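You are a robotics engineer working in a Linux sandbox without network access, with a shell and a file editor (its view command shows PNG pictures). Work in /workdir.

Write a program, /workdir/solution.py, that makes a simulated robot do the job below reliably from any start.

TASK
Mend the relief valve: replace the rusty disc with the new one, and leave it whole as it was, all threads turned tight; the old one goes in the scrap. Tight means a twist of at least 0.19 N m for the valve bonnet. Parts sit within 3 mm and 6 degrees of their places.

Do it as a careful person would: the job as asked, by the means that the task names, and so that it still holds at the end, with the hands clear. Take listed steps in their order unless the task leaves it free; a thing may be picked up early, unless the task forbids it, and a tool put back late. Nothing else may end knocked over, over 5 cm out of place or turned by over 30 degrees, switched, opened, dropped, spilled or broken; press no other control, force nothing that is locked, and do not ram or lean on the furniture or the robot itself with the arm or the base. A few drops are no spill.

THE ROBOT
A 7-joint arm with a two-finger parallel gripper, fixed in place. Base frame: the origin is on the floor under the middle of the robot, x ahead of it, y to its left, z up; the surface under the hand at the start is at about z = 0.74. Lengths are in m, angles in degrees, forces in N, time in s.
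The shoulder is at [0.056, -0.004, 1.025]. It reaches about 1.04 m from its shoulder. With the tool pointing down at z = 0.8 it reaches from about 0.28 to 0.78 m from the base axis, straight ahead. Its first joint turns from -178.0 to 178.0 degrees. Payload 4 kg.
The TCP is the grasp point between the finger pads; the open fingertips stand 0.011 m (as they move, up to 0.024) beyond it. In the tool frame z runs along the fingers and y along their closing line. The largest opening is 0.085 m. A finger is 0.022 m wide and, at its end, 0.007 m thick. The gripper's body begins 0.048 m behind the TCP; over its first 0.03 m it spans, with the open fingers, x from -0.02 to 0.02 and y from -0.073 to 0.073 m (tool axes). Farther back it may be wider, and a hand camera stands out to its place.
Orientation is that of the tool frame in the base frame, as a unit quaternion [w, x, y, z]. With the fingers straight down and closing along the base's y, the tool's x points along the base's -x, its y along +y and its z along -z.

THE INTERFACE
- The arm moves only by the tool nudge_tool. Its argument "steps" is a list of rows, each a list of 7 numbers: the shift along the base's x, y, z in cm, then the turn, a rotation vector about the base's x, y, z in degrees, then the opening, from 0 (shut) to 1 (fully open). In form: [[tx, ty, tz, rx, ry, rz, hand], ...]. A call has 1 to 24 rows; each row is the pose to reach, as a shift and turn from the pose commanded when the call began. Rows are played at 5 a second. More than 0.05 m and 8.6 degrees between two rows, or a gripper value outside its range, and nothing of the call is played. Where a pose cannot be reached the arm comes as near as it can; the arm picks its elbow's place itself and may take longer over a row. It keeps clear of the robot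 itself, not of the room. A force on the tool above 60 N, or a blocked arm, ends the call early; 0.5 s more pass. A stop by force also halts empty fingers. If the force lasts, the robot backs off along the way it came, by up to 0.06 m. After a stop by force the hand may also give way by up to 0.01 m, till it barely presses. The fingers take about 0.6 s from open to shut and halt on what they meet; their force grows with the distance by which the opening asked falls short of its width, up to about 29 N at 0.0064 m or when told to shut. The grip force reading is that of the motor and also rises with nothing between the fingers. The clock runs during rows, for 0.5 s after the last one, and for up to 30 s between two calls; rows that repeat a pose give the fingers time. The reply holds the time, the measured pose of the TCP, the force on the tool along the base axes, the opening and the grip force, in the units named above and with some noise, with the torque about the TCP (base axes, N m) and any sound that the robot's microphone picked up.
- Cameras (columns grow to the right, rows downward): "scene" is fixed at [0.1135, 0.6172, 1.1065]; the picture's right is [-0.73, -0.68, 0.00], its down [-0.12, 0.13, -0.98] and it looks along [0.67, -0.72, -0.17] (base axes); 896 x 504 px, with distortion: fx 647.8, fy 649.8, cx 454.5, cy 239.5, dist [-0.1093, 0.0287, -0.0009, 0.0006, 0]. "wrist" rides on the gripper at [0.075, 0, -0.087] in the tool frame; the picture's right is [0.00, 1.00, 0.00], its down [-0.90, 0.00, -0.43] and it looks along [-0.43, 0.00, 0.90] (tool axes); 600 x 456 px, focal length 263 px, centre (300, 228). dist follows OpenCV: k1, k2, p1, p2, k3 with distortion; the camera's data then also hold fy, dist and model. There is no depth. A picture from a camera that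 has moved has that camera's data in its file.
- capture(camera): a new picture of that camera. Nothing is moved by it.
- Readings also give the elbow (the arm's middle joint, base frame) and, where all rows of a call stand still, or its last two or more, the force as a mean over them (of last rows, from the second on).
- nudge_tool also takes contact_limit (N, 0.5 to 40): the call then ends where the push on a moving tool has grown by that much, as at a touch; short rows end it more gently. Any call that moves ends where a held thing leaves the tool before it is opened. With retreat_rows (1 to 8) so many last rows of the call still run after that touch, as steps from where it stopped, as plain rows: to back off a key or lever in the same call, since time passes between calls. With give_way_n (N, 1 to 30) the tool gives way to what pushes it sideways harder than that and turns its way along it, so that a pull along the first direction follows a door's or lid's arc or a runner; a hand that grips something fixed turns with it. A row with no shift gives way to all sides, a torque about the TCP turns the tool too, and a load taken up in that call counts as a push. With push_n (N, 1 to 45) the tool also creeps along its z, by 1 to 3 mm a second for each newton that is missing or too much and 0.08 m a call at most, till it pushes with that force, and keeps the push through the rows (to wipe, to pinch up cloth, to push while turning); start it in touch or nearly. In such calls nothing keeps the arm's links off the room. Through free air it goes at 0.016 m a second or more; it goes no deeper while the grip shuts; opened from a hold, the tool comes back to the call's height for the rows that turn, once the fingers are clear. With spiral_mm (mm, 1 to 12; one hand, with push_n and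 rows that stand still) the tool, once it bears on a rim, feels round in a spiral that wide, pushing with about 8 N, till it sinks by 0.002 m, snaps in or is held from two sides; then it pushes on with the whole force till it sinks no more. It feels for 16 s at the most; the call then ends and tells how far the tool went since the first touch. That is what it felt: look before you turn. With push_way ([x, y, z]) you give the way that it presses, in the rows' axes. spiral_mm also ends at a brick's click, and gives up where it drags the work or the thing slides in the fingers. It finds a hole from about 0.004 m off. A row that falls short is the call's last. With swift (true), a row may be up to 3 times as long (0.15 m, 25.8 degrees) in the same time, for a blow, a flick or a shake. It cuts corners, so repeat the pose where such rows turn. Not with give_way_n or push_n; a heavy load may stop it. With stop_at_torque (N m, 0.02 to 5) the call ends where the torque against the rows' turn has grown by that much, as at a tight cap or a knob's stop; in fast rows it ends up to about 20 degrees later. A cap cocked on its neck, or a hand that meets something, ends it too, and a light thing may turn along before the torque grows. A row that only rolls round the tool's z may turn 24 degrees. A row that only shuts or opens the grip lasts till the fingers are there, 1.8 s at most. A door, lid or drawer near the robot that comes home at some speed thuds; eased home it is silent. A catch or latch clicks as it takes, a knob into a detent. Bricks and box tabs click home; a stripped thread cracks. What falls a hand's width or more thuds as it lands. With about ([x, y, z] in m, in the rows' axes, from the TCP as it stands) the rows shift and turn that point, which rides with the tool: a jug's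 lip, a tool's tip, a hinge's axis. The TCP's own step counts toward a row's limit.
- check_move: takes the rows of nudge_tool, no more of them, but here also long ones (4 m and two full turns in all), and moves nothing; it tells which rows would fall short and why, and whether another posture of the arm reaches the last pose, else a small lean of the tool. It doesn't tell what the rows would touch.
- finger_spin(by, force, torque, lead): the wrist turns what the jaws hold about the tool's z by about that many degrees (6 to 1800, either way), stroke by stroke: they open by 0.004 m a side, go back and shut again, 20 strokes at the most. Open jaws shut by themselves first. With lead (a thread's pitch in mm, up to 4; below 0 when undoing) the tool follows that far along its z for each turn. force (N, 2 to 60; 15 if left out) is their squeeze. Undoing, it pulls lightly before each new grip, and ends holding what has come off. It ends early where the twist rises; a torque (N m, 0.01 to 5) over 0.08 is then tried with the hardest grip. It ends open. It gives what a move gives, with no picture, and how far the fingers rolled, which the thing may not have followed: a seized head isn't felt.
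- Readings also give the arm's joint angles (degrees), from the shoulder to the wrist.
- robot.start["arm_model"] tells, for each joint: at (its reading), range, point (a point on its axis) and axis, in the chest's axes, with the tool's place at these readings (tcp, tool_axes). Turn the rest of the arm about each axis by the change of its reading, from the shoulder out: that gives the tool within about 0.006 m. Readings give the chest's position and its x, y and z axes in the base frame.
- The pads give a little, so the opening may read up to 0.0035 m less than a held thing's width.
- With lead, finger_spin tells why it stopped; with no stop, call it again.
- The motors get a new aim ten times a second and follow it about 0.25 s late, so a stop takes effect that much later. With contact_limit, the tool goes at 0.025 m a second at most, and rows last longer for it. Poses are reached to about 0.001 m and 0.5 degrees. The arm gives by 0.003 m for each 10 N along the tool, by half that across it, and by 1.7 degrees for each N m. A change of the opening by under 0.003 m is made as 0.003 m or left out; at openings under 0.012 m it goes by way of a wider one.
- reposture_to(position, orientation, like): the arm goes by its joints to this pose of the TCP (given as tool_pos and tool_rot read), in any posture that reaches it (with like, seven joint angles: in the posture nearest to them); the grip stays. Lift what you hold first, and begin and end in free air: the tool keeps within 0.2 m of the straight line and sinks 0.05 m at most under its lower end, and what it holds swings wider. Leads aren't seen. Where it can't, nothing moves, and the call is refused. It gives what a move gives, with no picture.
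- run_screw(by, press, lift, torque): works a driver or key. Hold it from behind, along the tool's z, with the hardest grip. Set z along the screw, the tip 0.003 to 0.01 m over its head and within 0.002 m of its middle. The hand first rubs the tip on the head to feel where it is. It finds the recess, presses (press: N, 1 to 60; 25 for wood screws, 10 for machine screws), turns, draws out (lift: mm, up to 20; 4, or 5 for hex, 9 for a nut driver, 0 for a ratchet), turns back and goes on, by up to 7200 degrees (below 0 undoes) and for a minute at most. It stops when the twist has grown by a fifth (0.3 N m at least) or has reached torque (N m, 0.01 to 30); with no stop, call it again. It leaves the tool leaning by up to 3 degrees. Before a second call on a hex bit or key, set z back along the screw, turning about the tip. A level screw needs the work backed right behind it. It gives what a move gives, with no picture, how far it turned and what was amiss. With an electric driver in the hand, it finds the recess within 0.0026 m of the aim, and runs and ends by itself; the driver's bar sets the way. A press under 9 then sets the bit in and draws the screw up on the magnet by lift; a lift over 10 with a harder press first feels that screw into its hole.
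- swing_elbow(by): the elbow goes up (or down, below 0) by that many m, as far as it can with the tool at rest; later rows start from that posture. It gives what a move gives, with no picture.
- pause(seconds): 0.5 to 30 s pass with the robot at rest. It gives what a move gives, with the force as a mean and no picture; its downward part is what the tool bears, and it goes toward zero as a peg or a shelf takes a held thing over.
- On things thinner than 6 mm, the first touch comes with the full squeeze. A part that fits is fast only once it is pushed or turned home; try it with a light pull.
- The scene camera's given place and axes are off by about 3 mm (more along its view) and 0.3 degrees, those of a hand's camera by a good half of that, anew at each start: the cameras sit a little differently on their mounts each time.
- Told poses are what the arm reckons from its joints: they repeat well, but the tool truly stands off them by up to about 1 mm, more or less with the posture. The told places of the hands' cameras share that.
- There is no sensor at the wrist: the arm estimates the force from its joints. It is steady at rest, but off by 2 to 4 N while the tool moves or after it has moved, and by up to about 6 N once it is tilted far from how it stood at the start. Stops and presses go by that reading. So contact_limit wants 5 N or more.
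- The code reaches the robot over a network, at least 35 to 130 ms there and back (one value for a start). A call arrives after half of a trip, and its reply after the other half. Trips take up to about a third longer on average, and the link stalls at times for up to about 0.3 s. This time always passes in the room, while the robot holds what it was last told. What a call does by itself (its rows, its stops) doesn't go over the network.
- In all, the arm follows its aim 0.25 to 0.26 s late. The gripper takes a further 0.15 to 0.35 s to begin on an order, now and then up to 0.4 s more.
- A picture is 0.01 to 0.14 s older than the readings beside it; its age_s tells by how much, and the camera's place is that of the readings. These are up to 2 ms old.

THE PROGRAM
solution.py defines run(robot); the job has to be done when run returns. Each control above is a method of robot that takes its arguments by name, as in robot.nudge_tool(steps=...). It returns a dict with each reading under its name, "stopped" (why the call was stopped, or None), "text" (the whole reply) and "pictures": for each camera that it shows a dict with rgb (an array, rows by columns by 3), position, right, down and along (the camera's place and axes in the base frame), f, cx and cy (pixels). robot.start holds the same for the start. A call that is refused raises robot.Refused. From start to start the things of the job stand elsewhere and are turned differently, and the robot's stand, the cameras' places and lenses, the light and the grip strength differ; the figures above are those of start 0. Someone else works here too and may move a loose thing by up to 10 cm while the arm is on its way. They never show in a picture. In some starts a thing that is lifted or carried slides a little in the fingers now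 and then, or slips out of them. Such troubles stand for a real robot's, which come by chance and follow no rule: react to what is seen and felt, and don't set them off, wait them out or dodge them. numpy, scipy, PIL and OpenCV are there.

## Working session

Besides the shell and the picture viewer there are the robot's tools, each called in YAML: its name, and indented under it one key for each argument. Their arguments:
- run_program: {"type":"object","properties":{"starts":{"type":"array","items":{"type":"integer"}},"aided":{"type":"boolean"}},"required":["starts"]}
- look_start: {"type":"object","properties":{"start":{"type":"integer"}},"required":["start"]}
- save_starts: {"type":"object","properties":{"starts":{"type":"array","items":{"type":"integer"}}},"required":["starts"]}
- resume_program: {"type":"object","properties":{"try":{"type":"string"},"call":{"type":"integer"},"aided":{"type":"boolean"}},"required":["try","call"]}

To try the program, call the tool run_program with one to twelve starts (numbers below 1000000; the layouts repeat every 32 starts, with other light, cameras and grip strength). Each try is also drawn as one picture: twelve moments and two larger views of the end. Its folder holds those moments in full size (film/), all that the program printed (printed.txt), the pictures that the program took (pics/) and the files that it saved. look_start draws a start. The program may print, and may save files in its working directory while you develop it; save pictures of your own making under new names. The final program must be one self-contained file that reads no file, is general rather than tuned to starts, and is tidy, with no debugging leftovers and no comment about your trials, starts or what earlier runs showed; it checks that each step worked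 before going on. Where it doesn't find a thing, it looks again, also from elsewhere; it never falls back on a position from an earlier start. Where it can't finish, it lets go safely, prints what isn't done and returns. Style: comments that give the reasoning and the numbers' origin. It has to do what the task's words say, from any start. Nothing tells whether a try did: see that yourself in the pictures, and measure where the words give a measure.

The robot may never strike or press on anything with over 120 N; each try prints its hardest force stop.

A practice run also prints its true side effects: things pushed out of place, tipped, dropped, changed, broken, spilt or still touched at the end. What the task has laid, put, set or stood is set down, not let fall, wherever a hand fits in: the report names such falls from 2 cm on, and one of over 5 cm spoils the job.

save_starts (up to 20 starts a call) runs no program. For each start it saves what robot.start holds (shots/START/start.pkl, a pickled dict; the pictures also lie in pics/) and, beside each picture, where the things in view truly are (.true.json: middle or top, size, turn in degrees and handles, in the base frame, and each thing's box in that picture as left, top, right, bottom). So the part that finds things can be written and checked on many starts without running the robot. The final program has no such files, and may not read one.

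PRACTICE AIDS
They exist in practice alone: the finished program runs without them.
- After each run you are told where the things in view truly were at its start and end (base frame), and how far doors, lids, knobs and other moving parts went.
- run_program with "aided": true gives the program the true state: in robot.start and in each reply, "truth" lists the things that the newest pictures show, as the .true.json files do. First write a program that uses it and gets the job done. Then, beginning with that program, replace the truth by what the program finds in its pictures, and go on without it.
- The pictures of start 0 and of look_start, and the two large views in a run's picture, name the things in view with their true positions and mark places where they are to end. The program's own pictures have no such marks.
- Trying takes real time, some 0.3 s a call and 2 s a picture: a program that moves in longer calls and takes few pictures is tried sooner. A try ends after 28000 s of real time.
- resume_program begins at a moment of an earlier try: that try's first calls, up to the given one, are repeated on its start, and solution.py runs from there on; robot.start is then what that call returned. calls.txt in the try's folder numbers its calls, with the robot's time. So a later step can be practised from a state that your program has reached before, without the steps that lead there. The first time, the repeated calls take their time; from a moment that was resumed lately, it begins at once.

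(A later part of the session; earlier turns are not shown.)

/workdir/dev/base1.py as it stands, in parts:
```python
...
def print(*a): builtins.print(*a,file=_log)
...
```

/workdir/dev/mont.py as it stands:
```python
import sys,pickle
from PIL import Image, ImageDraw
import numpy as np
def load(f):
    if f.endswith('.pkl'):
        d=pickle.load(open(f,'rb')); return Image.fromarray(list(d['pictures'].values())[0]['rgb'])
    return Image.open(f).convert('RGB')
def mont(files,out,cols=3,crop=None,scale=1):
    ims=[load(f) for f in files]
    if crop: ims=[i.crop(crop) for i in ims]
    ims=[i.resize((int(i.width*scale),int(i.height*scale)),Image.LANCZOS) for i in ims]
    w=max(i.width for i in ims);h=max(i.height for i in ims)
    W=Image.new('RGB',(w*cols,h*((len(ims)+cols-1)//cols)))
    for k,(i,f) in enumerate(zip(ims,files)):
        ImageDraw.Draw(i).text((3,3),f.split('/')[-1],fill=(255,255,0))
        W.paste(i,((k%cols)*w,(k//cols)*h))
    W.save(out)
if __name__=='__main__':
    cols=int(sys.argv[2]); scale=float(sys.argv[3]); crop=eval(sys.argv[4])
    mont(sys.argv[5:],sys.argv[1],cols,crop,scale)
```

run_program:
  starts: [0,1,2,4,5,6,7,8,9,10,12,19]
  aided: true

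```text
start 0: the program ran to its end; ended at 287 s after 200 calls; force stops 0; side effects: relief guide is still touched; picture: runs/008_start0/film.png
truly, at the start (base frame, m): new disc middle [0.705, 0.163, 0.792], turned 19.0 degrees; valve bonnet middle [0.73, 0.05, 0.858], turned -90.0 degrees; scrap top [0.74, -0.26, 0.744], turned -90.0 degrees
truly, at the end (base frame, m): new disc middle [0.73, 0.05, 0.836], turned 9.0 degrees; spindle guide middle [0.73, 0.05, 0.818], turned -86.0 degrees; spring plate middle [0.57, 0.18, 0.747], turned -88.0 degrees; valve spring middle [0.59, -0.1, 0.759], turned -90.0 degrees; spring plate middle [0.67, -0.08, 0.747], turned -90.0 degrees; valve bonnet middle [0.59, 0.04, 0.8], turned 20.0 degrees; rusty disc middle [0.721, -0.253, 0.796], turned -90.0 degrees; scrap top [0.74, -0.26, 0.744], turned -90.0 degrees; relief valve leaflet middle [1.058, 0.061, 0.873], turned -87.0 degrees; scrap tray middle [0.74, -0.26, 0.755], turned -90.0 degrees
TURNED 1200; put bonnet 0.8; put upper 0.3; put spring 0.1; put lower 1.7; put guide -0.1; put old -0.1; SEAT new 0.0; SEAT guide 5.1;

start 1: the program ran to its end; ended at 240 s after 160 calls; force stops 0; side effects: relief disc is still touched; picture: runs/008_start1/film.png
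truly, at the start (base frame, m): new disc middle [0.6, 0.112, 0.792], turned -165.0 degrees; valve bonnet middle [0.72, 0.05, 0.858], turned 90.0 degrees; scrap top [0.71, 0.36, 0.744], turned 90.0 degrees; relief valve leaflet middle [0.392, -0.044, 0.873], turned 91.0 degrees
truly, at the end (base frame, m): 
TURNED 1200; put bonnet 0.6; put upper 0.2; put spring -0.2; put lower 1.2; put guide 0.5; put old -0.2; MISSED new

start 2: the program ran to its end; ended at 450 s after 317 calls; force stops 0; side effects: none; picture: runs/008_start2/film.png
truly, at the start (base frame, m): new disc middle [0.542, 0.095, 0.792], turned 53.0 degrees; valve bonnet middle [0.72, -0.15, 0.858], turned 90.0 degrees; scrap top [0.71, 0.16, 0.744], turned 90.0 degrees; scrap tray middle [0.71, 0.16, 0.755], turned 90.0 degrees
truly, at the end (base frame, m): valve bonnet middle [0.72, -0.15, 0.858], turned -154.0 degrees; rusty disc middle [0.69, 0.156, 0.795], turned 90.0 degrees; scrap top [0.71, 0.16, 0.744], turned 90.0 degrees; relief valve leaflet middle [0.433, -0.229, 0.873], turned 83.0 degrees; scrap tray middle [0.71, 0.16, 0.755], turned 90.0 degrees
TURNED 1200; put bonnet 0.1; put upper 2.6; put spring -0.5; put lower 1.8; put guide -0.6; put old 0.4; SEAT new -0.1; SEAT guide 0.1; SEAT lower 0.2; SEAT spring 0.1; SEAT upper -0.7; SEAT bonnet 1.0;

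start 4: the program ran to its end; ended at 461 s after 321 calls; force stops 0; side effects: none; picture: runs/008_start4/film.png
truly, at the start (base frame, m): new disc middle [0.62, 0.295, 0.792], turned -122.0 degrees; valve bonnet middle [0.68, 0.2, 0.858], turned -90.0 degrees; scrap top [0.69, -0.11, 0.744], turned -90.0 degrees
truly, at the end (base frame, m): valve bonnet middle [0.68, 0.2, 0.858], turned 29.0 degrees; rusty disc middle [0.67, -0.107, 0.796], turned -90.0 degrees; scrap top [0.69, -0.11, 0.744], turned -90.0 degrees; relief valve leaflet middle [0.929, 0.237, 0.873], turned -101.0 degrees; scrap tray middle [0.69, -0.11, 0.755], turned -90.0 degrees
TURNED 1200; put bonnet 0.2; put upper -0.2; put spring 0.0; put lower 1.4; put guide 0.1; put old -0.1; SEAT new -0.2; SEAT guide -0.2; SEAT lower 0.0; SEAT spring -0.2; SEAT upper 0.0; SEAT bonnet 1.2;

start 5: the program ran to its end; ended at 263 s after 190 calls; force stops 0; side effects: none; picture: runs/008_start5/film.png
truly, at the start (base frame, m): new disc middle [0.555, 0.1, 0.792], turned 174.0 degrees; valve bonnet middle [0.68, 0.1, 0.858], turned -90.0 degrees; scrap top [0.69, -0.21, 0.744], turned -90.0 degrees; scrap tray middle [0.69, -0.21, 0.755], turned -90.0 degrees
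truly, at the end (base frame, m): new disc middle [0.679, 0.1, 0.836], turned 172.0 degrees; spindle guide middle [0.462, 0.01, 0.753], turned -84.0 degrees; spring plate middle [0.53, 0.231, 0.747], turned -89.0 degrees; valve spring middle [0.54, -0.03, 0.759], turned -90.0 degrees; spring plate middle [0.621, -0.03, 0.747], turned -90.0 degrees; valve bonnet middle [0.671, 0.24, 0.8], turned 24.0 degrees; rusty disc middle [0.671, -0.204, 0.796], turned -90.0 degrees; scrap top [0.69, -0.21, 0.744], turned -90.0 degrees; scrap tray middle [0.69, -0.21, 0.755], turned -90.0 degrees
TURNED 1200; put bonnet -0.5; put upper 0.0; put spring 0.8; put lower 1.5; put guide -0.9; put old -0.2; SEAT new -0.3; ABORT 260.3 [0.4592, 0.0098, 0.8024] stopped in row 5: the held thing left the tool; the commande 58

start 6: the program ran to its end; ended at 456 s after 321 calls; force stops 0; side effects: none; picture: runs/008_start6/film.png
truly, at the start (base frame, m): new disc middle [0.724, -0.001, 0.792], turned -168.0 degrees; valve bonnet middle [0.68, 0.1, 0.858], turned -90.0 degrees; scrap tray middle [0.69, -0.21, 0.755], turned -90.0 degrees
truly, at the end (base frame, m): valve bonnet middle [0.68, 0.1, 0.858], turned 23.0 degrees; rusty disc middle [0.671, -0.204, 0.796], turned -87.0 degrees; relief valve leaflet middle [0.958, 0.179, 0.873], turned -106.0 degrees; scrap tray middle [0.69, -0.21, 0.755], turned -90.0 degrees
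TURNED 1200; put bonnet -0.7; put upper -1.3; put spring 0.3; put lower 1.4; put guide 0.7; put old -0.1; SEAT new -0.2; SEAT guide 0.1; SEAT lower -0.2; SEAT spring -0.3; SEAT upper -0.2; SEAT bonnet 1.1;

start 7: the program ran to its end; ended at 313 s after 232 calls; force stops 0; side effects: none; picture: runs/008_start7/film.png
truly, at the start (base frame, m): new disc middle [0.609, 0.027, 0.792], turned 169.0 degrees; valve bonnet middle [0.68, 0.1, 0.858], turned -90.0 degrees; scrap top [0.69, -0.21, 0.744], turned -90.0 degrees
truly, at the end (base frame, m): 
TURNED 1200; put bonnet 0.0; put upper 0.0; put spring 0.0; put lower 1.5; put guide -0.3; put old 0.1; SEAT new -3.3; SEAT guide 0.0; SEAT lower -2.1; MISSED spring

start 8: the program ran to its end; ended at 327 s after 254 calls; force stops 0; side effects: none; picture: runs/008_start8/film.png
truly, at the start (base frame, m): new disc middle [0.64, 0.124, 0.792], turned 75.0 degrees; valve bonnet middle [0.68, 0.25, 0.858], turned -90.0 degrees; scrap top [0.69, -0.06, 0.744], turned -90.0 degrees; scrap tray middle [0.69, -0.06, 0.755], turned -90.0 degrees
truly, at the end (base frame, m): new disc middle [0.68, 0.25, 0.835], turned 85.0 degrees; spindle guide middle [0.68, 0.25, 0.813], turned -90.0 degrees; spring plate middle [0.68, 0.25, 0.835], turned -92.0 degrees; valve spring middle [0.68, 0.25, 0.856], turned -90.0 degrees; spring plate middle [0.534, 0.34, 0.747], turned -77.0 degrees; valve bonnet middle [0.54, 0.25, 0.8], turned 30.0 degrees; rusty disc middle [0.671, -0.059, 0.796], turned -89.0 degrees; scrap top [0.69, -0.06, 0.744], turned -90.0 degrees; relief valve leaflet middle [0.958, 0.339, 0.873], turned -97.0 degrees; scrap tray middle [0.69, -0.06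, 0.755], turned -90.0 degrees
TURNED 1200; put bonnet 0.4; put upper -0.4; put spring -0.2; put lower 1.3; put guide -0.3; put old 0.2; SEAT new -0.3; SEAT guide -0.1; SEAT lower 0.0; SEAT spring -0.4; MOVED2 upper [0.5905 0.39  ] {'name': 'spring plate', 'centre': [0.556, 0.357, 0.747], 'size': [0.031, 0.031, 0.014], 'yaw': -91.0, 'tilt': 180, 'foot_top_z': [0.74, 0.754]}
MISSED upper

start 9: the program ran to its end; ended at 194 s after 126 calls; force stops 0; side effects: none; picture: runs/008_start9/film.png
truly, at the start (base frame, m): new disc middle [0.817, 0.036, 0.792], turned 40.0 degrees; valve bonnet middle [0.73, 0.1, 0.858], turned -90.0 degrees; scrap top [0.74, -0.21, 0.744], turned -90.0 degrees
truly, at the end (base frame, m): new disc middle [0.817, 0.036, 0.792], turned 40.0 degrees; spindle guide middle [0.65, -0.252, 0.753], turned 93.0 degrees; spring plate middle [0.59, 0.23, 0.747], turned -89.0 degrees; valve spring middle [0.67, 0.23, 0.759], turned -90.0 degrees; spring plate middle [0.67, -0.029, 0.747], turned -90.0 degrees; valve bonnet middle [0.591, 0.09, 0.8], turned 24.0 degrees; rusty disc middle [0.729, 0.1, 0.835], turned -90.0 degrees; scrap top [0.752, -0.212, 0.744], turned -90.0 degrees; scrap tray middle [0.752, -0.212, 0.755], turned -90.0 degrees
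TURNED 1200; put bonnet 0.6; put upper 0.2; put spring 0.2; put lower 2.1; ABORT 191.4 [0.5897, -0.0498, 0.9367] stopped in row 7: the held thing left the tool; the commande 36

start 10: the program ran to its end; ended at 431 s after 306 calls; force stops 0; side effects: none; picture: runs/008_start10/film.png
truly, at the start (base frame, m): new disc middle [0.557, -0.025, 0.792], turned -142.0 degrees; valve bonnet middle [0.68, 0.05, 0.858], turned -90.0 degrees; scrap top [0.69, -0.26, 0.744], turned -90.0 degrees
truly, at the end (base frame, m): valve bonnet middle [0.68, 0.05, 0.858], turned 23.0 degrees; rusty disc middle [0.671, -0.253, 0.796], turned -90.0 degrees; scrap top [0.69, -0.26, 0.744], turned -90.0 degrees; relief valve leaflet middle [0.962, 0.016, 0.873], turned -70.0 degrees; scrap tray middle [0.69, -0.26, 0.755], turned -90.0 degrees
TURNED 1200; put bonnet 0.5; put upper -0.2; put spring -1.5; put lower 1.6; put guide -0.2; put old -0.3; SEAT new 0.2; SEAT guide 0.2; SEAT lower 0.3; SEAT spring 0.1; SEAT upper 0.1; SEAT bonnet 1.0;

start 12: the program ran to its end; ended at 266 s after 191 calls; force stops 0; side effects: none; picture: runs/008_start12/film.png
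truly, at the start (base frame, m): new disc middle [0.618, 0.008, 0.792], turned 86.0 degrees; valve bonnet middle [0.68, 0.15, 0.858], turned -90.0 degrees; scrap tray middle [0.69, -0.16, 0.755], turned -90.0 degrees
truly, at the end (base frame, m): new disc middle [0.68, 0.15, 0.835], turned 99.0 degrees; spindle guide middle [0.485, 0.039, 0.753], turned -80.0 degrees; spring plate middle [0.61, 0.359, 0.747], turned -90.0 degrees; valve spring middle [0.54, 0.29, 0.759], turned -90.0 degrees; spring plate middle [0.621, 0.28, 0.747], turned -85.0 degrees; valve bonnet middle [0.54, 0.149, 0.8], turned 28.0 degrees; rusty disc middle [0.671, -0.155, 0.796], turned -90.0 degrees; scrap top [0.69, -0.16, 0.744], turned -90.0 degrees; scrap tray middle [0.69, -0.16, 0.755], turned -90.0 degrees
TURNED 1200; put bonnet -0.5; put upper -1.2; put spring -0.2; put lower 1.7; put guide 0.0; put old -0.2; SEAT new -0.1; ABORT 263.0 [0.4793, 0.0191, 0.911] stopped in row 4: the held thing left the tool; the commande 59

start 19: the program ran to its end; ended at 448 s after 316 calls; force stops 0; side effects: none; picture: runs/008_start19/film.png
truly, at the start (base frame, m): new disc middle [0.816, 0.154, 0.792], turned -149.0 degrees; valve bonnet middle [0.68, 0.25, 0.858], turned -90.0 degrees; scrap top [0.69, -0.06, 0.744], turned -90.0 degrees
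truly, at the end (base frame, m): valve bonnet middle [0.68, 0.25, 0.858], turned 31.0 degrees; rusty disc middle [0.67, -0.059, 0.796], turned -90.0 degrees; scrap top [0.69, -0.06, 0.744], turned -90.0 degrees; relief valve leaflet middle [1.007, 0.143, 0.873], turned -83.0 degrees; scrap tray middle [0.69, -0.06, 0.755], turned -90.0 degrees
TURNED 1200; put bonnet 0.8; put upper 0.3; put spring -0.2; put lower 1.6; put guide 0.1; put old 0.0; SEAT new -0.2; SEAT guide -0.1; SEAT lower 0.0; SEAT spring -0.3; SEAT upper 0.0; SEAT bonnet 2.3;
```

```bash
cd /workdir/runs; f(){ sed -E 's/J \[[^]]*\]//; s/M \[[^]]*\]//; s/; the commanded.*//; s/.stops so far[^,]*,?//' | cut -c1-150; }; for s in 1 7 8; do echo "#### $s"; tail -9 008_start$s/log.txt | grep -v ^truth | f; done; for s in 5 9 12 0; do echo "#### $s"; grep -v ^truth 008_start$s/log.txt | tail -7 | f; done
python3 ../dev/mont.py /tmp/a.png 4 0.8 None 008_start1/*new_{far,near,grip2}* 008_start0/*stuck_wrist* 008_start7/*spring_{far,near,grip2}* 008_start7/*new_seated* 008_start8/*upper_{far,near}*  008_start5/*guide_{grip2,lift2}* 008_start9/*guide_lift* 008_start9/*abort_wrist*
```

```text
#### 1
== go t 231.7 [0.7229, 0.003, 0.9295] err [  2.9 -47.   -0.5] F [1.8, 0.9, -0.7]  w 0.034 gf 0.1  []
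== go t 233.8 [0.6027, 0.0647, 0.9298] err [  2.7 -47.3  -0.2] F [-1.5, 0.8, 0.2]  w 0.034 gf 0.1  []
== go t 235.0 [0.6033, 0.0648, 0.8626] err [  3.3 -47.2  -0.4] F [-0.2, 1.0, 1.3]  w 0.034 gf 0.2  []
== fine0 t 237.1 [0.6032, 0.065, 0.8283] err [  3.2 -47.    0.3] F [-0.5, 0.6, 0.0]  w 0.034 gf 0.1  []
== fine t 238.3 [0.6, 0.1124, 0.8276] err [  3.2 -46.6  -0.4] F [-1.0, -0.7, 0.9]  w 0.034 gf 0.0  []
== grip new t 239.5 [0.5999, 0.1121, 0.8274] err [  3.1 -46.9  -0.6] F [-0.9, -0.8, 0.8]  w 0.0 gf 24.2  ['mean force: [-1.06, -0.77, 0.78]']
#### 7
== go t 305.5 [0.6796, 0.1004, 0.9297] err [-0.4  0.4 -0.3] F [0.1, 0.9, 0.6]  w 0.0527 gf 0.0  ['mean force: [0.02, 0.93, 0.61]']
== go t 307.3 [0.4891, 0.1, 0.9296] err [-0.9  0.4 -0.4] F [1.3, 0.4, 0.7]  w 0.0527 gf 0.2  []
== go t 308.6 [0.4901, 0.1001, 0.8098] err [ 0.1  0.5 -0.2] F [-0.8, -0.2, 0.4]  w 0.0527 gf 0.1  []
== fine0 t 310.0 [0.4895, 0.0997, 0.7745] err [-0.5  0.1 -0.5] F [-0.8, 1.0, 1.1]  w 0.0527 gf 0.0  []
== fine t 311.1 [0.4897, 0.0998, 0.7749] err [-0.8  0.3 -0.1] F [-0.8, 0.8, 1.2]  w 0.0527 gf 0.0  []
== grip spring t 312.5 [0.4897, 0.0998, 0.7749] err [-0.8  0.3 -0.1] F [-0.7, 0.9, 1.1]  w 0.0 gf 27.9  ['mean force: [-0.82, 0.89, 1.1]']
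#### 8
== go t 321.0 [0.5903, 0.3897, 0.9301] err [-0.2 -0.3  0.1] F [-0.9, -0.3, 1.6]  w 0.0527 gf 0.0  []
== go t 322.1 [0.5555, 0.357, 0.9303] err [-0.5  0.   0.3] F [-1.3, 0.2, 2.4]  w 0.0527 gf 0.1  []
== go t 323.6 [0.5562, 0.357, 0.8022] err [0.2 0.  0.2] F [0.1, -0.5, 2.4]  w 0.0527 gf 0.0  []
== fine0 t 324.9 [0.5559, 0.3569, 0.7672] err [-0.1 -0.1  0.2] F [-1.6, -0.4, 1.2]  w 0.0527 gf 0.1  []
== grip upper t 326.5 [0.5561, 0.3566, 0.7663] err [ 0.1 -0.4 -0.7] F [-1.6, -0.5, 1.4]  w 0.0 gf 20.7  ['mean force: [-1.71, -0.35, 1.2]']
#### 5
== go t 252.1 [0.4594, 0.0102, 0.9297] err [-0.9  0.5 -0.3] F [-2.9, 1.8, -0.9]  w 0.0532 gf 0.0  []
== go t 253.5 [0.4606, 0.0101, 0.8168] err [ 0.3  0.4 -0.2] F [-1.0, 1.2, -0.3]  w 0.0532 gf 0.1  []
== fine0 t 254.8 [0.4596, 0.0094, 0.7816] err [-0.7 -0.3 -0.4] F [-2.4, 1.8, 0.7]  w 0.0532 gf 0.0  []
== fine t 255.9 [0.4605, 0.0103, 0.7819] err [-0.5  0.3 -0.1] F [-2.6, 1.4, 1.0]  w 0.0532 gf 0.1  []
== fine t 256.9 [0.4604, 0.0102, 0.7819] err [-0.4  0.8 -0.1] F [-2.2, 1.4, 1.1]  w 0.0532 gf 0.1  []
== grip guide t 258.4 [0.4604, 0.01, 0.7818] err [-0.4  0.6 -0.2] F [-2.9, 0.9, 0.1]  w 0.0192 gf 24.6  ['mean force: [-2.73, 1.26, 0.52]']
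== ABORT t 260.3 [0.4592, 0.0098, 0.8024] err [-1.6  0.4 20.4] F [-1.4, 0.5, 0.0]  w 0.0 gf 18.5  ['stopped in row 5: the held thing left the tool
#### 9
== go t 180.7 [0.7302, 0.1003, 0.9298] err [ 0.2  0.3 -0.2] F [-1.7, 0.3, 1.3]  w 0.0529 gf 0.1  []
== go t 182.2 [0.7301, 0.1007, 0.8514] err [ 0.1  0.7 -0.6] F [0.2, 0.7, 0.9]  w 0.0529 gf 0.1  []
== go t 183.7 [0.7303, 0.1005, 0.8415] err [ 0.3  0.5 -0.5] F [0.4, 1.0, 1.3]  w 0.0529 gf 0.1  []
== grip guide t 185.2 [0.7304, 0.1001, 0.8416] err [ 0.4  0.1 -0.4] F [0.4, 0.7, 0.8]  w 0.0191 gf 34.1  ['mean force: [0.4, 0.81, 1.16]']
== go t 186.8 [0.7304, 0.0998, 0.8515] err [ 0.4 -0.2 -0.5] F [0.6, 0.3, -2.7]  w 0.0191 gf 33.9  []
== go t 189.0 [0.73, 0.1001, 0.9367] err [ 0.   0.1 -0.3] F [0.4, 0.9, -2.4]  w 0.0191 gf 33.9  []
== ABORT t 191.4 [0.5897, -0.0498, 0.9367] err [-140.3 -149.8   -0.3] F [0.0, 1.3, 0.0]  w 0.0 gf 25.3  ['heard: thud', 'stopped in row 7: the held th
#### 12
== go t 254.2 [0.4799, 0.0198, 0.8169] err [-0.  -0.2 -0.1] F [-0.5, -0.9, -0.2]  w 0.0528 gf 0.1  []
== fine0 t 255.6 [0.4792, 0.0196, 0.7822] err [-0.7 -0.4  0.2] F [-0.9, -0.3, 0.0]  w 0.0528 gf 0.1  []
== fine t 256.7 [0.4803, 0.0201, 0.7822] err [-0.3 -0.3  0.2] F [-1.2, -0.9, 0.7]  w 0.0528 gf 0.0  []
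== fine t 257.7 [0.4802, 0.02, 0.7822] err [-0.  -0.3  0.2] F [-1.0, -0.9, 0.7]  w 0.0528 gf 0.1  []
== grip guide t 259.7 [0.4802, 0.02, 0.7821] err [-0.  -0.3  0.1] F [-1.1, -0.9, -0.4]  w 0.0196 gf 39.7  ['mean force: [-0.99, -0.91, 0.11]']
== go t 261.5 [0.4797, 0.0197, 0.8021] err [-0.2 -0.3  0.1] F [-1.4, 0.2, -2.8]  w 0.0196 gf 39.8  []
== ABORT t 263.0 [0.4793, 0.0191, 0.911] err [ -0.6  -0.9 109. ] F [-1.1, -0.8, -1.0]  w 0.0 gf 31.8  ['stopped in row 4: the held thing left the tool
#### 0
== go t 270.2 [0.6299, 0.2705, 0.912] err [-0.4  0.4 -0.3] F [0.2, -1.7, -2.6]  w 0.0184 gf 28.8  []
== go t 272.0 [0.6969, 0.125, 0.9372] err [-0.1  2.1 -0.1] F [0.0, -0.4, -2.9]  w 0.0184 gf 28.4  []
== fine0 t 273.6 [0.7298, 0.0513, 0.9368] err [-0.2  1.3 -0.5] F [0.1, 0.0, -2.1]  w 0.0184 gf 28.7  []
== fine t 274.7 [0.7294, 0.0499, 0.938] err [-0.8  1.2  0.7] F [0.1, -0.2, -2.5]  w 0.0184 gf 28.5  []
== fine t 275.7 [0.7303, 0.0498, 0.9373] err [-0.5  1.   0. ] F [0.1, -0.1, -1.8]  w 0.0184 gf 28.7  []
== enter t 279.4 [0.7302, 0.0493, 0.9169] err [-0.6  0.5 -0.4] F [1.6, -1.2, -2.3]  w 0.0184 gf 28.7  []
== seat t 286.2 [0.7302, 0.0503, 0.8474] err [-0.6  1.5  0. ] F [-1.3, -0.2, -2.9]  w 0.0184 gf 28.3  ["stopped in row 3: the force on the tool changeTraceback (most recent call last):
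  File "/workdir/runs/../dev/mont.py", line 20, in <module>
    mont(sys.argv[5:],sys.argv[1],cols,crop,scale)
    ~~~~^^^^^^^^^^^^^^^^^^^^^^^^^^^^^^^^^^^^^^^^^^
  File "/workdir/runs/../dev/mont.py", line 9, in mont
    ims=[load(f) for f in files]
         ~~~~^^^
  File "/workdir/runs/../dev/mont.py", line 7, in load
    return Image.open(f).convert('RGB')
           ~~~~~~~~~~^^^
    fp = builtins.open(filename, "rb")
FileNotFoundError: [Errno 2] No such file or directory: '008_start5/*guide_lift2*'
```

View /tmp/a.png

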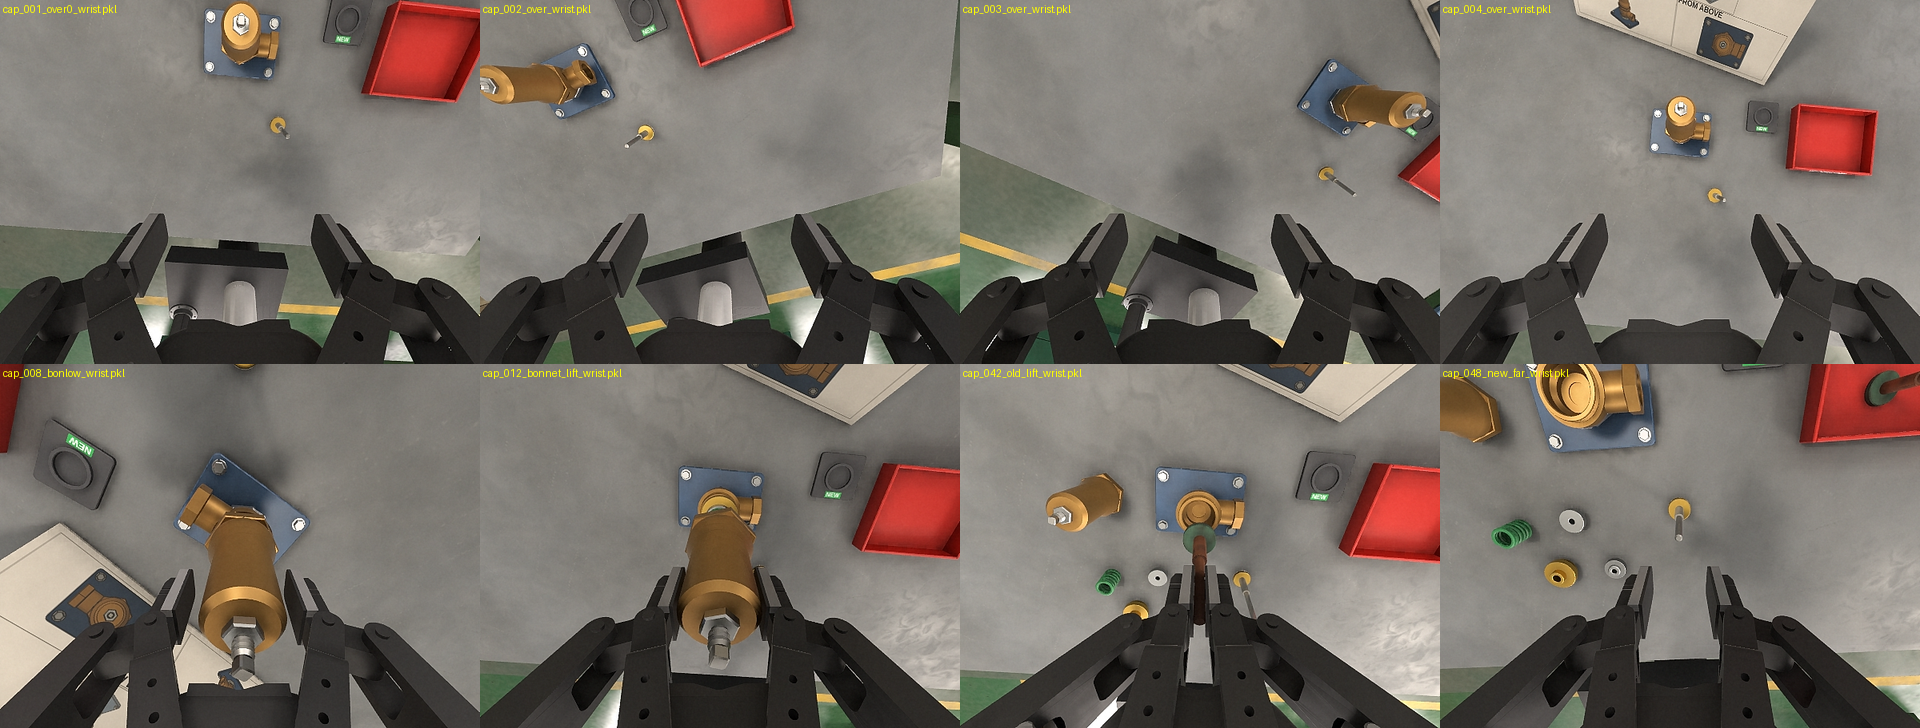

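```bash
cd /workdir/runs; f(){ sed -E 's/M \[[^]]*\]//; s/.stops so far[^,]*,?//' | cut -c1-330; }; grep -v ^truth 008_start1/log.txt | tail -16 | head -10 | f; echo; tail -16 008_start8/log.txt | f | cut -c1-110;  tail -16 008_start8/calls.txt | tr '\n' ';'
python3 ../dev/mont.py /tmp/a.png 4 0.75 None 008_start7/*spring_{down,far,near}* 008_start7/*new_seated* 008_start8/*upper_{down,far,near,grip2}*  008_start5/*guide_grip2* 008_start12/*guide_lift2* 008_start9/*guide_lift* $(ls 008_start9/*abort_wrist* | tail -1)
```

```text
== go t 213.2 [0.7202, 0.0493, 0.8846] err [ 0.2 -0.7 -0.4] F [-0.1, 0.4, -0.9]  w 0.0069 gf 30.5 J [6, 57, 7, 44, -6, 79, 3] []
== go t 214.8 [0.72, 0.0497, 0.9601] err [ 0.  -0.3  0.1] F [0.3, 0.1, -0.7]  w 0.0069 gf 30.7 J [6, 55, 7, 34, -6, 91, 2] []
== go t 218.4 [0.6949, 0.304, 0.9335] err [  2.7 -47.    3.5] F [0.2, 0.6, -0.3]  w 0.0069 gf 31.0 J [26, 72, 9, 2, -9, 106, -21] ['out of reach, approached as far as the arm can: row 10 (row 10: joint 4 at its end (1 is at the shoulder); short by 0.019 m and 0.0 degrees)']
== over t 219.2 [0.695, 0.304, 0.9338] err [  2.8 -47.    3.8] F [0.1, 0.7, -0.1]  w 0.0069 gf 30.9 J [26, 72, 9, 2, -9, 106, -21] ['mean force: [0.34, 0.69, -0.18]']
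== go t 220.9 [0.6947, 0.3042, 0.8467] err [  2.5 -46.8   3.7] F [-0.2, 0.6, -0.4]  w 0.0069 gf 30.6 J [27, 67, 9, 28, -8, 84, -19] []
== touch t 225.0 [0.6951, 0.3041, 0.8348] err [  2.9 -46.9   0. ] F [0.3, -0.3, 2.5]  w 0.0069 gf 30.7 J [27, 68, 9, 29, -8, 83, -18] ["stopped in row 16: the force on the tool changed by as much as was asked; the commanded pose now lies on the row's line, as far along as the tool got"]
== open t 226.4 [0.6951, 0.3041, 0.8348] err [  2.9 -46.9   0. ] F [0.3, -0.2, 2.3]  w 0.034 gf 0.0 J [27, 68, 9, 29, -8, 83, -18] ['mean force: [0.27, -0.22, 2.46]']
== go t 227.2 [0.6942, 0.3036, 0.8736] err [  2.  -47.4  -1.2] F [-0.2, 1.5, 0.2]  w 0.034 gf 0.0 J [27, 67, 9, 24, -8, 89, -19] []
== go t 228.4 [0.6953, 0.3039, 0.9293] err [  3.1 -47.1  -0.7] F [1.6, -0.4, 0.1]  w 0.034 gf 0.1 J [26, 70, 9, 6, -9, 103, -20] []
== go t 230.8 [0.7224, 0.004, 0.8996] err [  2.4 -46.   -0.4] F [-0.1, 2.8, -0.5]  w 0.034 gf 0.0 J [2, 56, 7, 42, -7, 81, 7] []

truth spring_seated [('new disc', [0.68, 0.25, 0.835], 0, 85.0), ('spindle guide', [0.68, 0.25, 0.813], 0, -90
== go t 315.7 [0.6798, 0.2494, 0.9299] err [-0.2 -0.6 -0.1] F [-1.5, -0.5, 0.7]  w 0.0527 gf 0.1 J [25, 57, 13
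truth spring_in [('new disc', [0.68, 0.25, 0.835], 0, 85.0), ('spindle guide', [0.68, 0.25, 0.813], 0, -90.0),
== go t 316.5 [0.6797, 0.2496, 0.9297] err [-0.3 -0.4 -0.3] F [-1.3, -0.4, 1.2]  w 0.0527 gf 0.1 J [25, 57, 13
== go t 318.1 [0.5908, 0.3903, 0.9307] err [0.3 0.3 0.7] F [-0.5, -0.5, 1.6]  w 0.0527 gf 0.0 J [40, 55, 13, 4
truth upper_far [('new disc', [0.68, 0.25, 0.835], 0, 85.0), ('spindle guide', [0.68, 0.25, 0.813], 0, -90.0),
== go t 319.6 [0.5906, 0.3907, 0.8021] err [0.1 0.7 0.1] F [-1.4, 0.1, 2.3]  w 0.0527 gf 0.0 J [40, 61, 11, 52
truth upper_near [('new disc', [0.68, 0.25, 0.835], 0, 85.0), ('spindle guide', [0.68, 0.25, 0.813], 0, -90.0)
== go t 321.0 [0.5903, 0.3897, 0.9301] err [-0.2 -0.3  0.1] F [-0.9, -0.3, 1.6]  w 0.0527 gf 0.0 J [40, 55, 13
== go t 322.1 [0.5555, 0.357, 0.9303] err [-0.5  0.   0.3] F [-1.3, 0.2, 2.4]  w 0.0527 gf 0.1 J [41, 46, 13, 
truth upper_far []
== go t 323.6 [0.5562, 0.357, 0.8022] err [0.2 0.  0.2] F [0.1, -0.5, 2.4]  w 0.0527 gf 0.0 J [41, 54, 11, 67,
truth upper_near []
== fine0 t 324.9 [0.5559, 0.3569, 0.7672] err [-0.1 -0.1  0.2] F [-1.6, -0.4, 1.2]  w 0.0527 gf 0.1 J [41, 57,
== grip upper t 326.5 [0.5561, 0.3566, 0.7663] err [ 0.1 -0.4 -0.7] F [-1.6, -0.5, 1.4]  w 0.0 gf 20.7 J [41, 
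truth upper_grip2 [('new disc', [0.68, 0.25, 0.835], 0, 85.0), ('spindle guide', [0.68, 0.25, 0.813], 0, -90.0
239 314.3 s capture;240 315.7 s nudge_tool;241 315.7 s capture;242 316.5 s nudge_tool;243 318.1 s nudge_tool;244 318.2 s capture;245 319.6 s nudge_tool;246 319.6 s capture;247 321.0 s nudge_tool;248 322.1 s nudge_tool;249 322.2 s capture;250 323.6 s nudge_tool;251 323.7 s capture;252 324.9 s nudge_tool;253 326.5 s nudge_tool;254 326.5 s capture;
```

View /tmp/a.png

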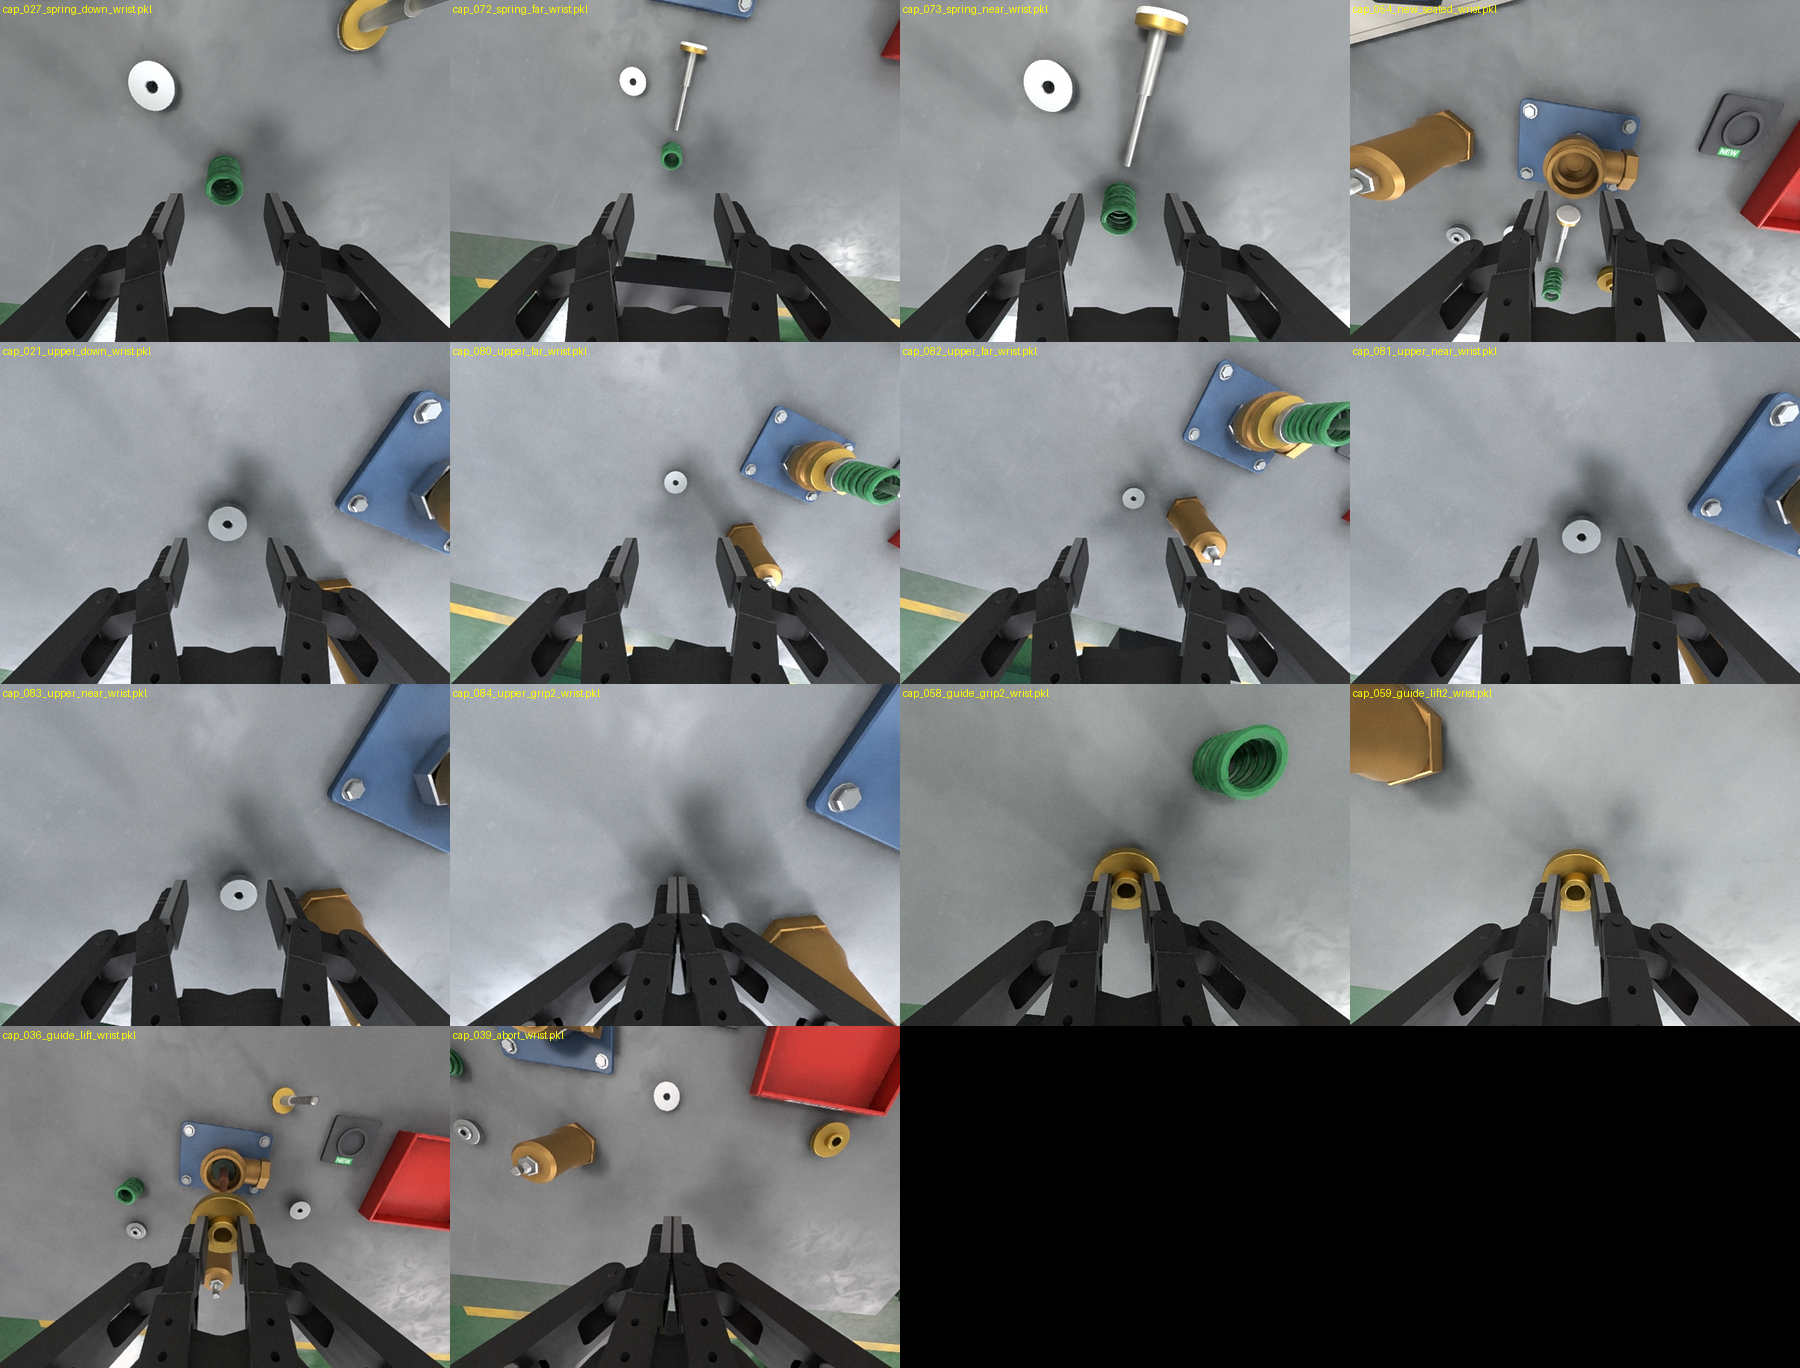

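```bash
cd /workdir; python3 - <<'EOF'
import pickle,numpy as np
from scipy.spatial.transform import Rotation as Rot
for i in range(0,32,2):
    d=pickle.load(open(f'shots/{i}/start.pkl','rb')); w=d['pictures']['wrist']; q=d['tool_rot']
    R=Rot.from_quat([q[1],q[2],q[3],q[0]]).as_matrix()
    print(i,w['rgb'].shape,w['f'],w['cx'],w['cy'],w.get('dist'),np.round(R.T@(w['position']-d['tool_pos'])*1000,1),np.round(R.T@w['along'],3),np.round(R.T@w['right'],3),w['age_s'])
EOF
cd runs; grep -E 'new' 008_start7/log.txt | grep -v truth | cut -c1-140; grep -E 'truth (new|old_down|guide_down|lower_down|spring_down)' 008_start7/log.txt | cut -c1-90
python3 ../dev/mont.py /tmp/a.png 2 1.5 "(0,200,600,456)" 008_start{0,1,2,4,5,6}/cap_004*
python3 ../dev/mont.py /tmp/b.png 4 0.6 None 008_start7/cap_0{26,27,33,40,48,49,50,51}*
```

```text
0 (456, 600, 3) 262.7 300.0 228.0 None [ 74.3   0.  -88.2] [-0.43   0.002  0.903] [ 0.001  1.    -0.001] 0.105
2 (456, 600, 3) 262.7 300.0 228.0 None [ 76.2   0.2 -87.9] [-0.431  0.001  0.902] [-0.001  1.    -0.001] 0.04
4 (456, 600, 3) 262.7 300.0 228.0 None [ 73.9  -0.4 -88.2] [-0.429  0.001  0.903] [ 0.     1.    -0.001] 0.025
6 (456, 600, 3) 262.7 300.0 228.0 None [ 75.8   0.8 -88. ] [-0.43  -0.001  0.903] [-0.001  1.     0.001] 0.045
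8 (456, 600, 3) 262.7 300.0 228.0 None [ 75.7  -1.  -88.3] [-0.43  -0.001  0.903] [0.    1.    0.001] 0.12
10 (456, 600, 3) 262.7 300.0 228.0 None [ 74.4  -0.5 -88. ] [-0.429 -0.001  0.903] [0.001 1.    0.001] 0.03
12 (456, 600, 3) 262.7 300.0 228.0 None [ 75.9   0.2 -88.1] [-0.43   0.     0.903] [ 0.001  1.    -0.   ] 0.025
14 (456, 600, 3) 262.7 300.0 228.0 None [ 75.   -0.8 -87.8] [-0.431 -0.002  0.902] [-0.002  1.     0.001] 0.044
16 (456, 600, 3) 262.7 300.0 228.0 None [ 75.7   0.8 -88.1] [-0.431  0.     0.902] [ 0.001  1.    -0.   ] 0.126
18 (456, 600, 3) 262.7 300.0 228.0 None [ 75.5   1.  -88.4] [-0.43   0.001  0.903] [-0.001  1.    -0.001] 0.041
20 (456, 600, 3) 262.7 300.0 228.0 None [ 74.4   1.2 -88.1] [-0.431  0.     0.902] [-0.  1. -0.] 0.086
22 (456, 600, 3) 262.7 300.0 228.0 None [ 74.7   0.9 -88. ] [-0.431  0.001  0.902] [ 0.     1.    -0.001] 0.04
24 (456, 600, 3) 262.7 300.0 228.0 None [ 76.   -0.1 -88. ] [-0.429  0.001  0.903] [ 0.  1. -0.] 0.029
26 (456, 600, 3) 262.7 300.0 228.0 None [ 74.2   0.7 -88.2] [-0.431  0.001  0.902] [-0.     1.    -0.002] 0.032
28 (456, 600, 3) 262.7 300.0 228.0 None [ 75.9  -0.1 -87.5] [-0.43  -0.     0.903] [-0.001  1.    -0.   ] 0.079
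30 (456, 600, 3) 262.7 300.0 228.0 None [ 74.2  -0.8 -88. ] [-0.43   0.     0.903] [0.001 1.    0.   ] 0.021
T {'new disc': {'name': 'new disc', 'centre': [0.609, 0.027, 0.792], 'size': [0.029, 0.029, 0.103], 'yaw': 169.0, 'tilt': 0, 'foot_top_z': [
== grip new t 229.0 [0.6092, 0.0268, 0.8281] err [-0.4  0.1  0.1] F [-0.9, 0.9, 0.5] M [-0.11, 0.05, 0.05] w 0.0068 gf 37.6 J [3, 45, 0, 82,
truth spring_down []
truth lower_down []
truth guide_down []
truth old_down []
truth new_far []
truth new_near []
truth new_grip2 []
truth new_lift2 []
truth new_above []
truth new_enter []
truth new_seated []
truth new_in []
```

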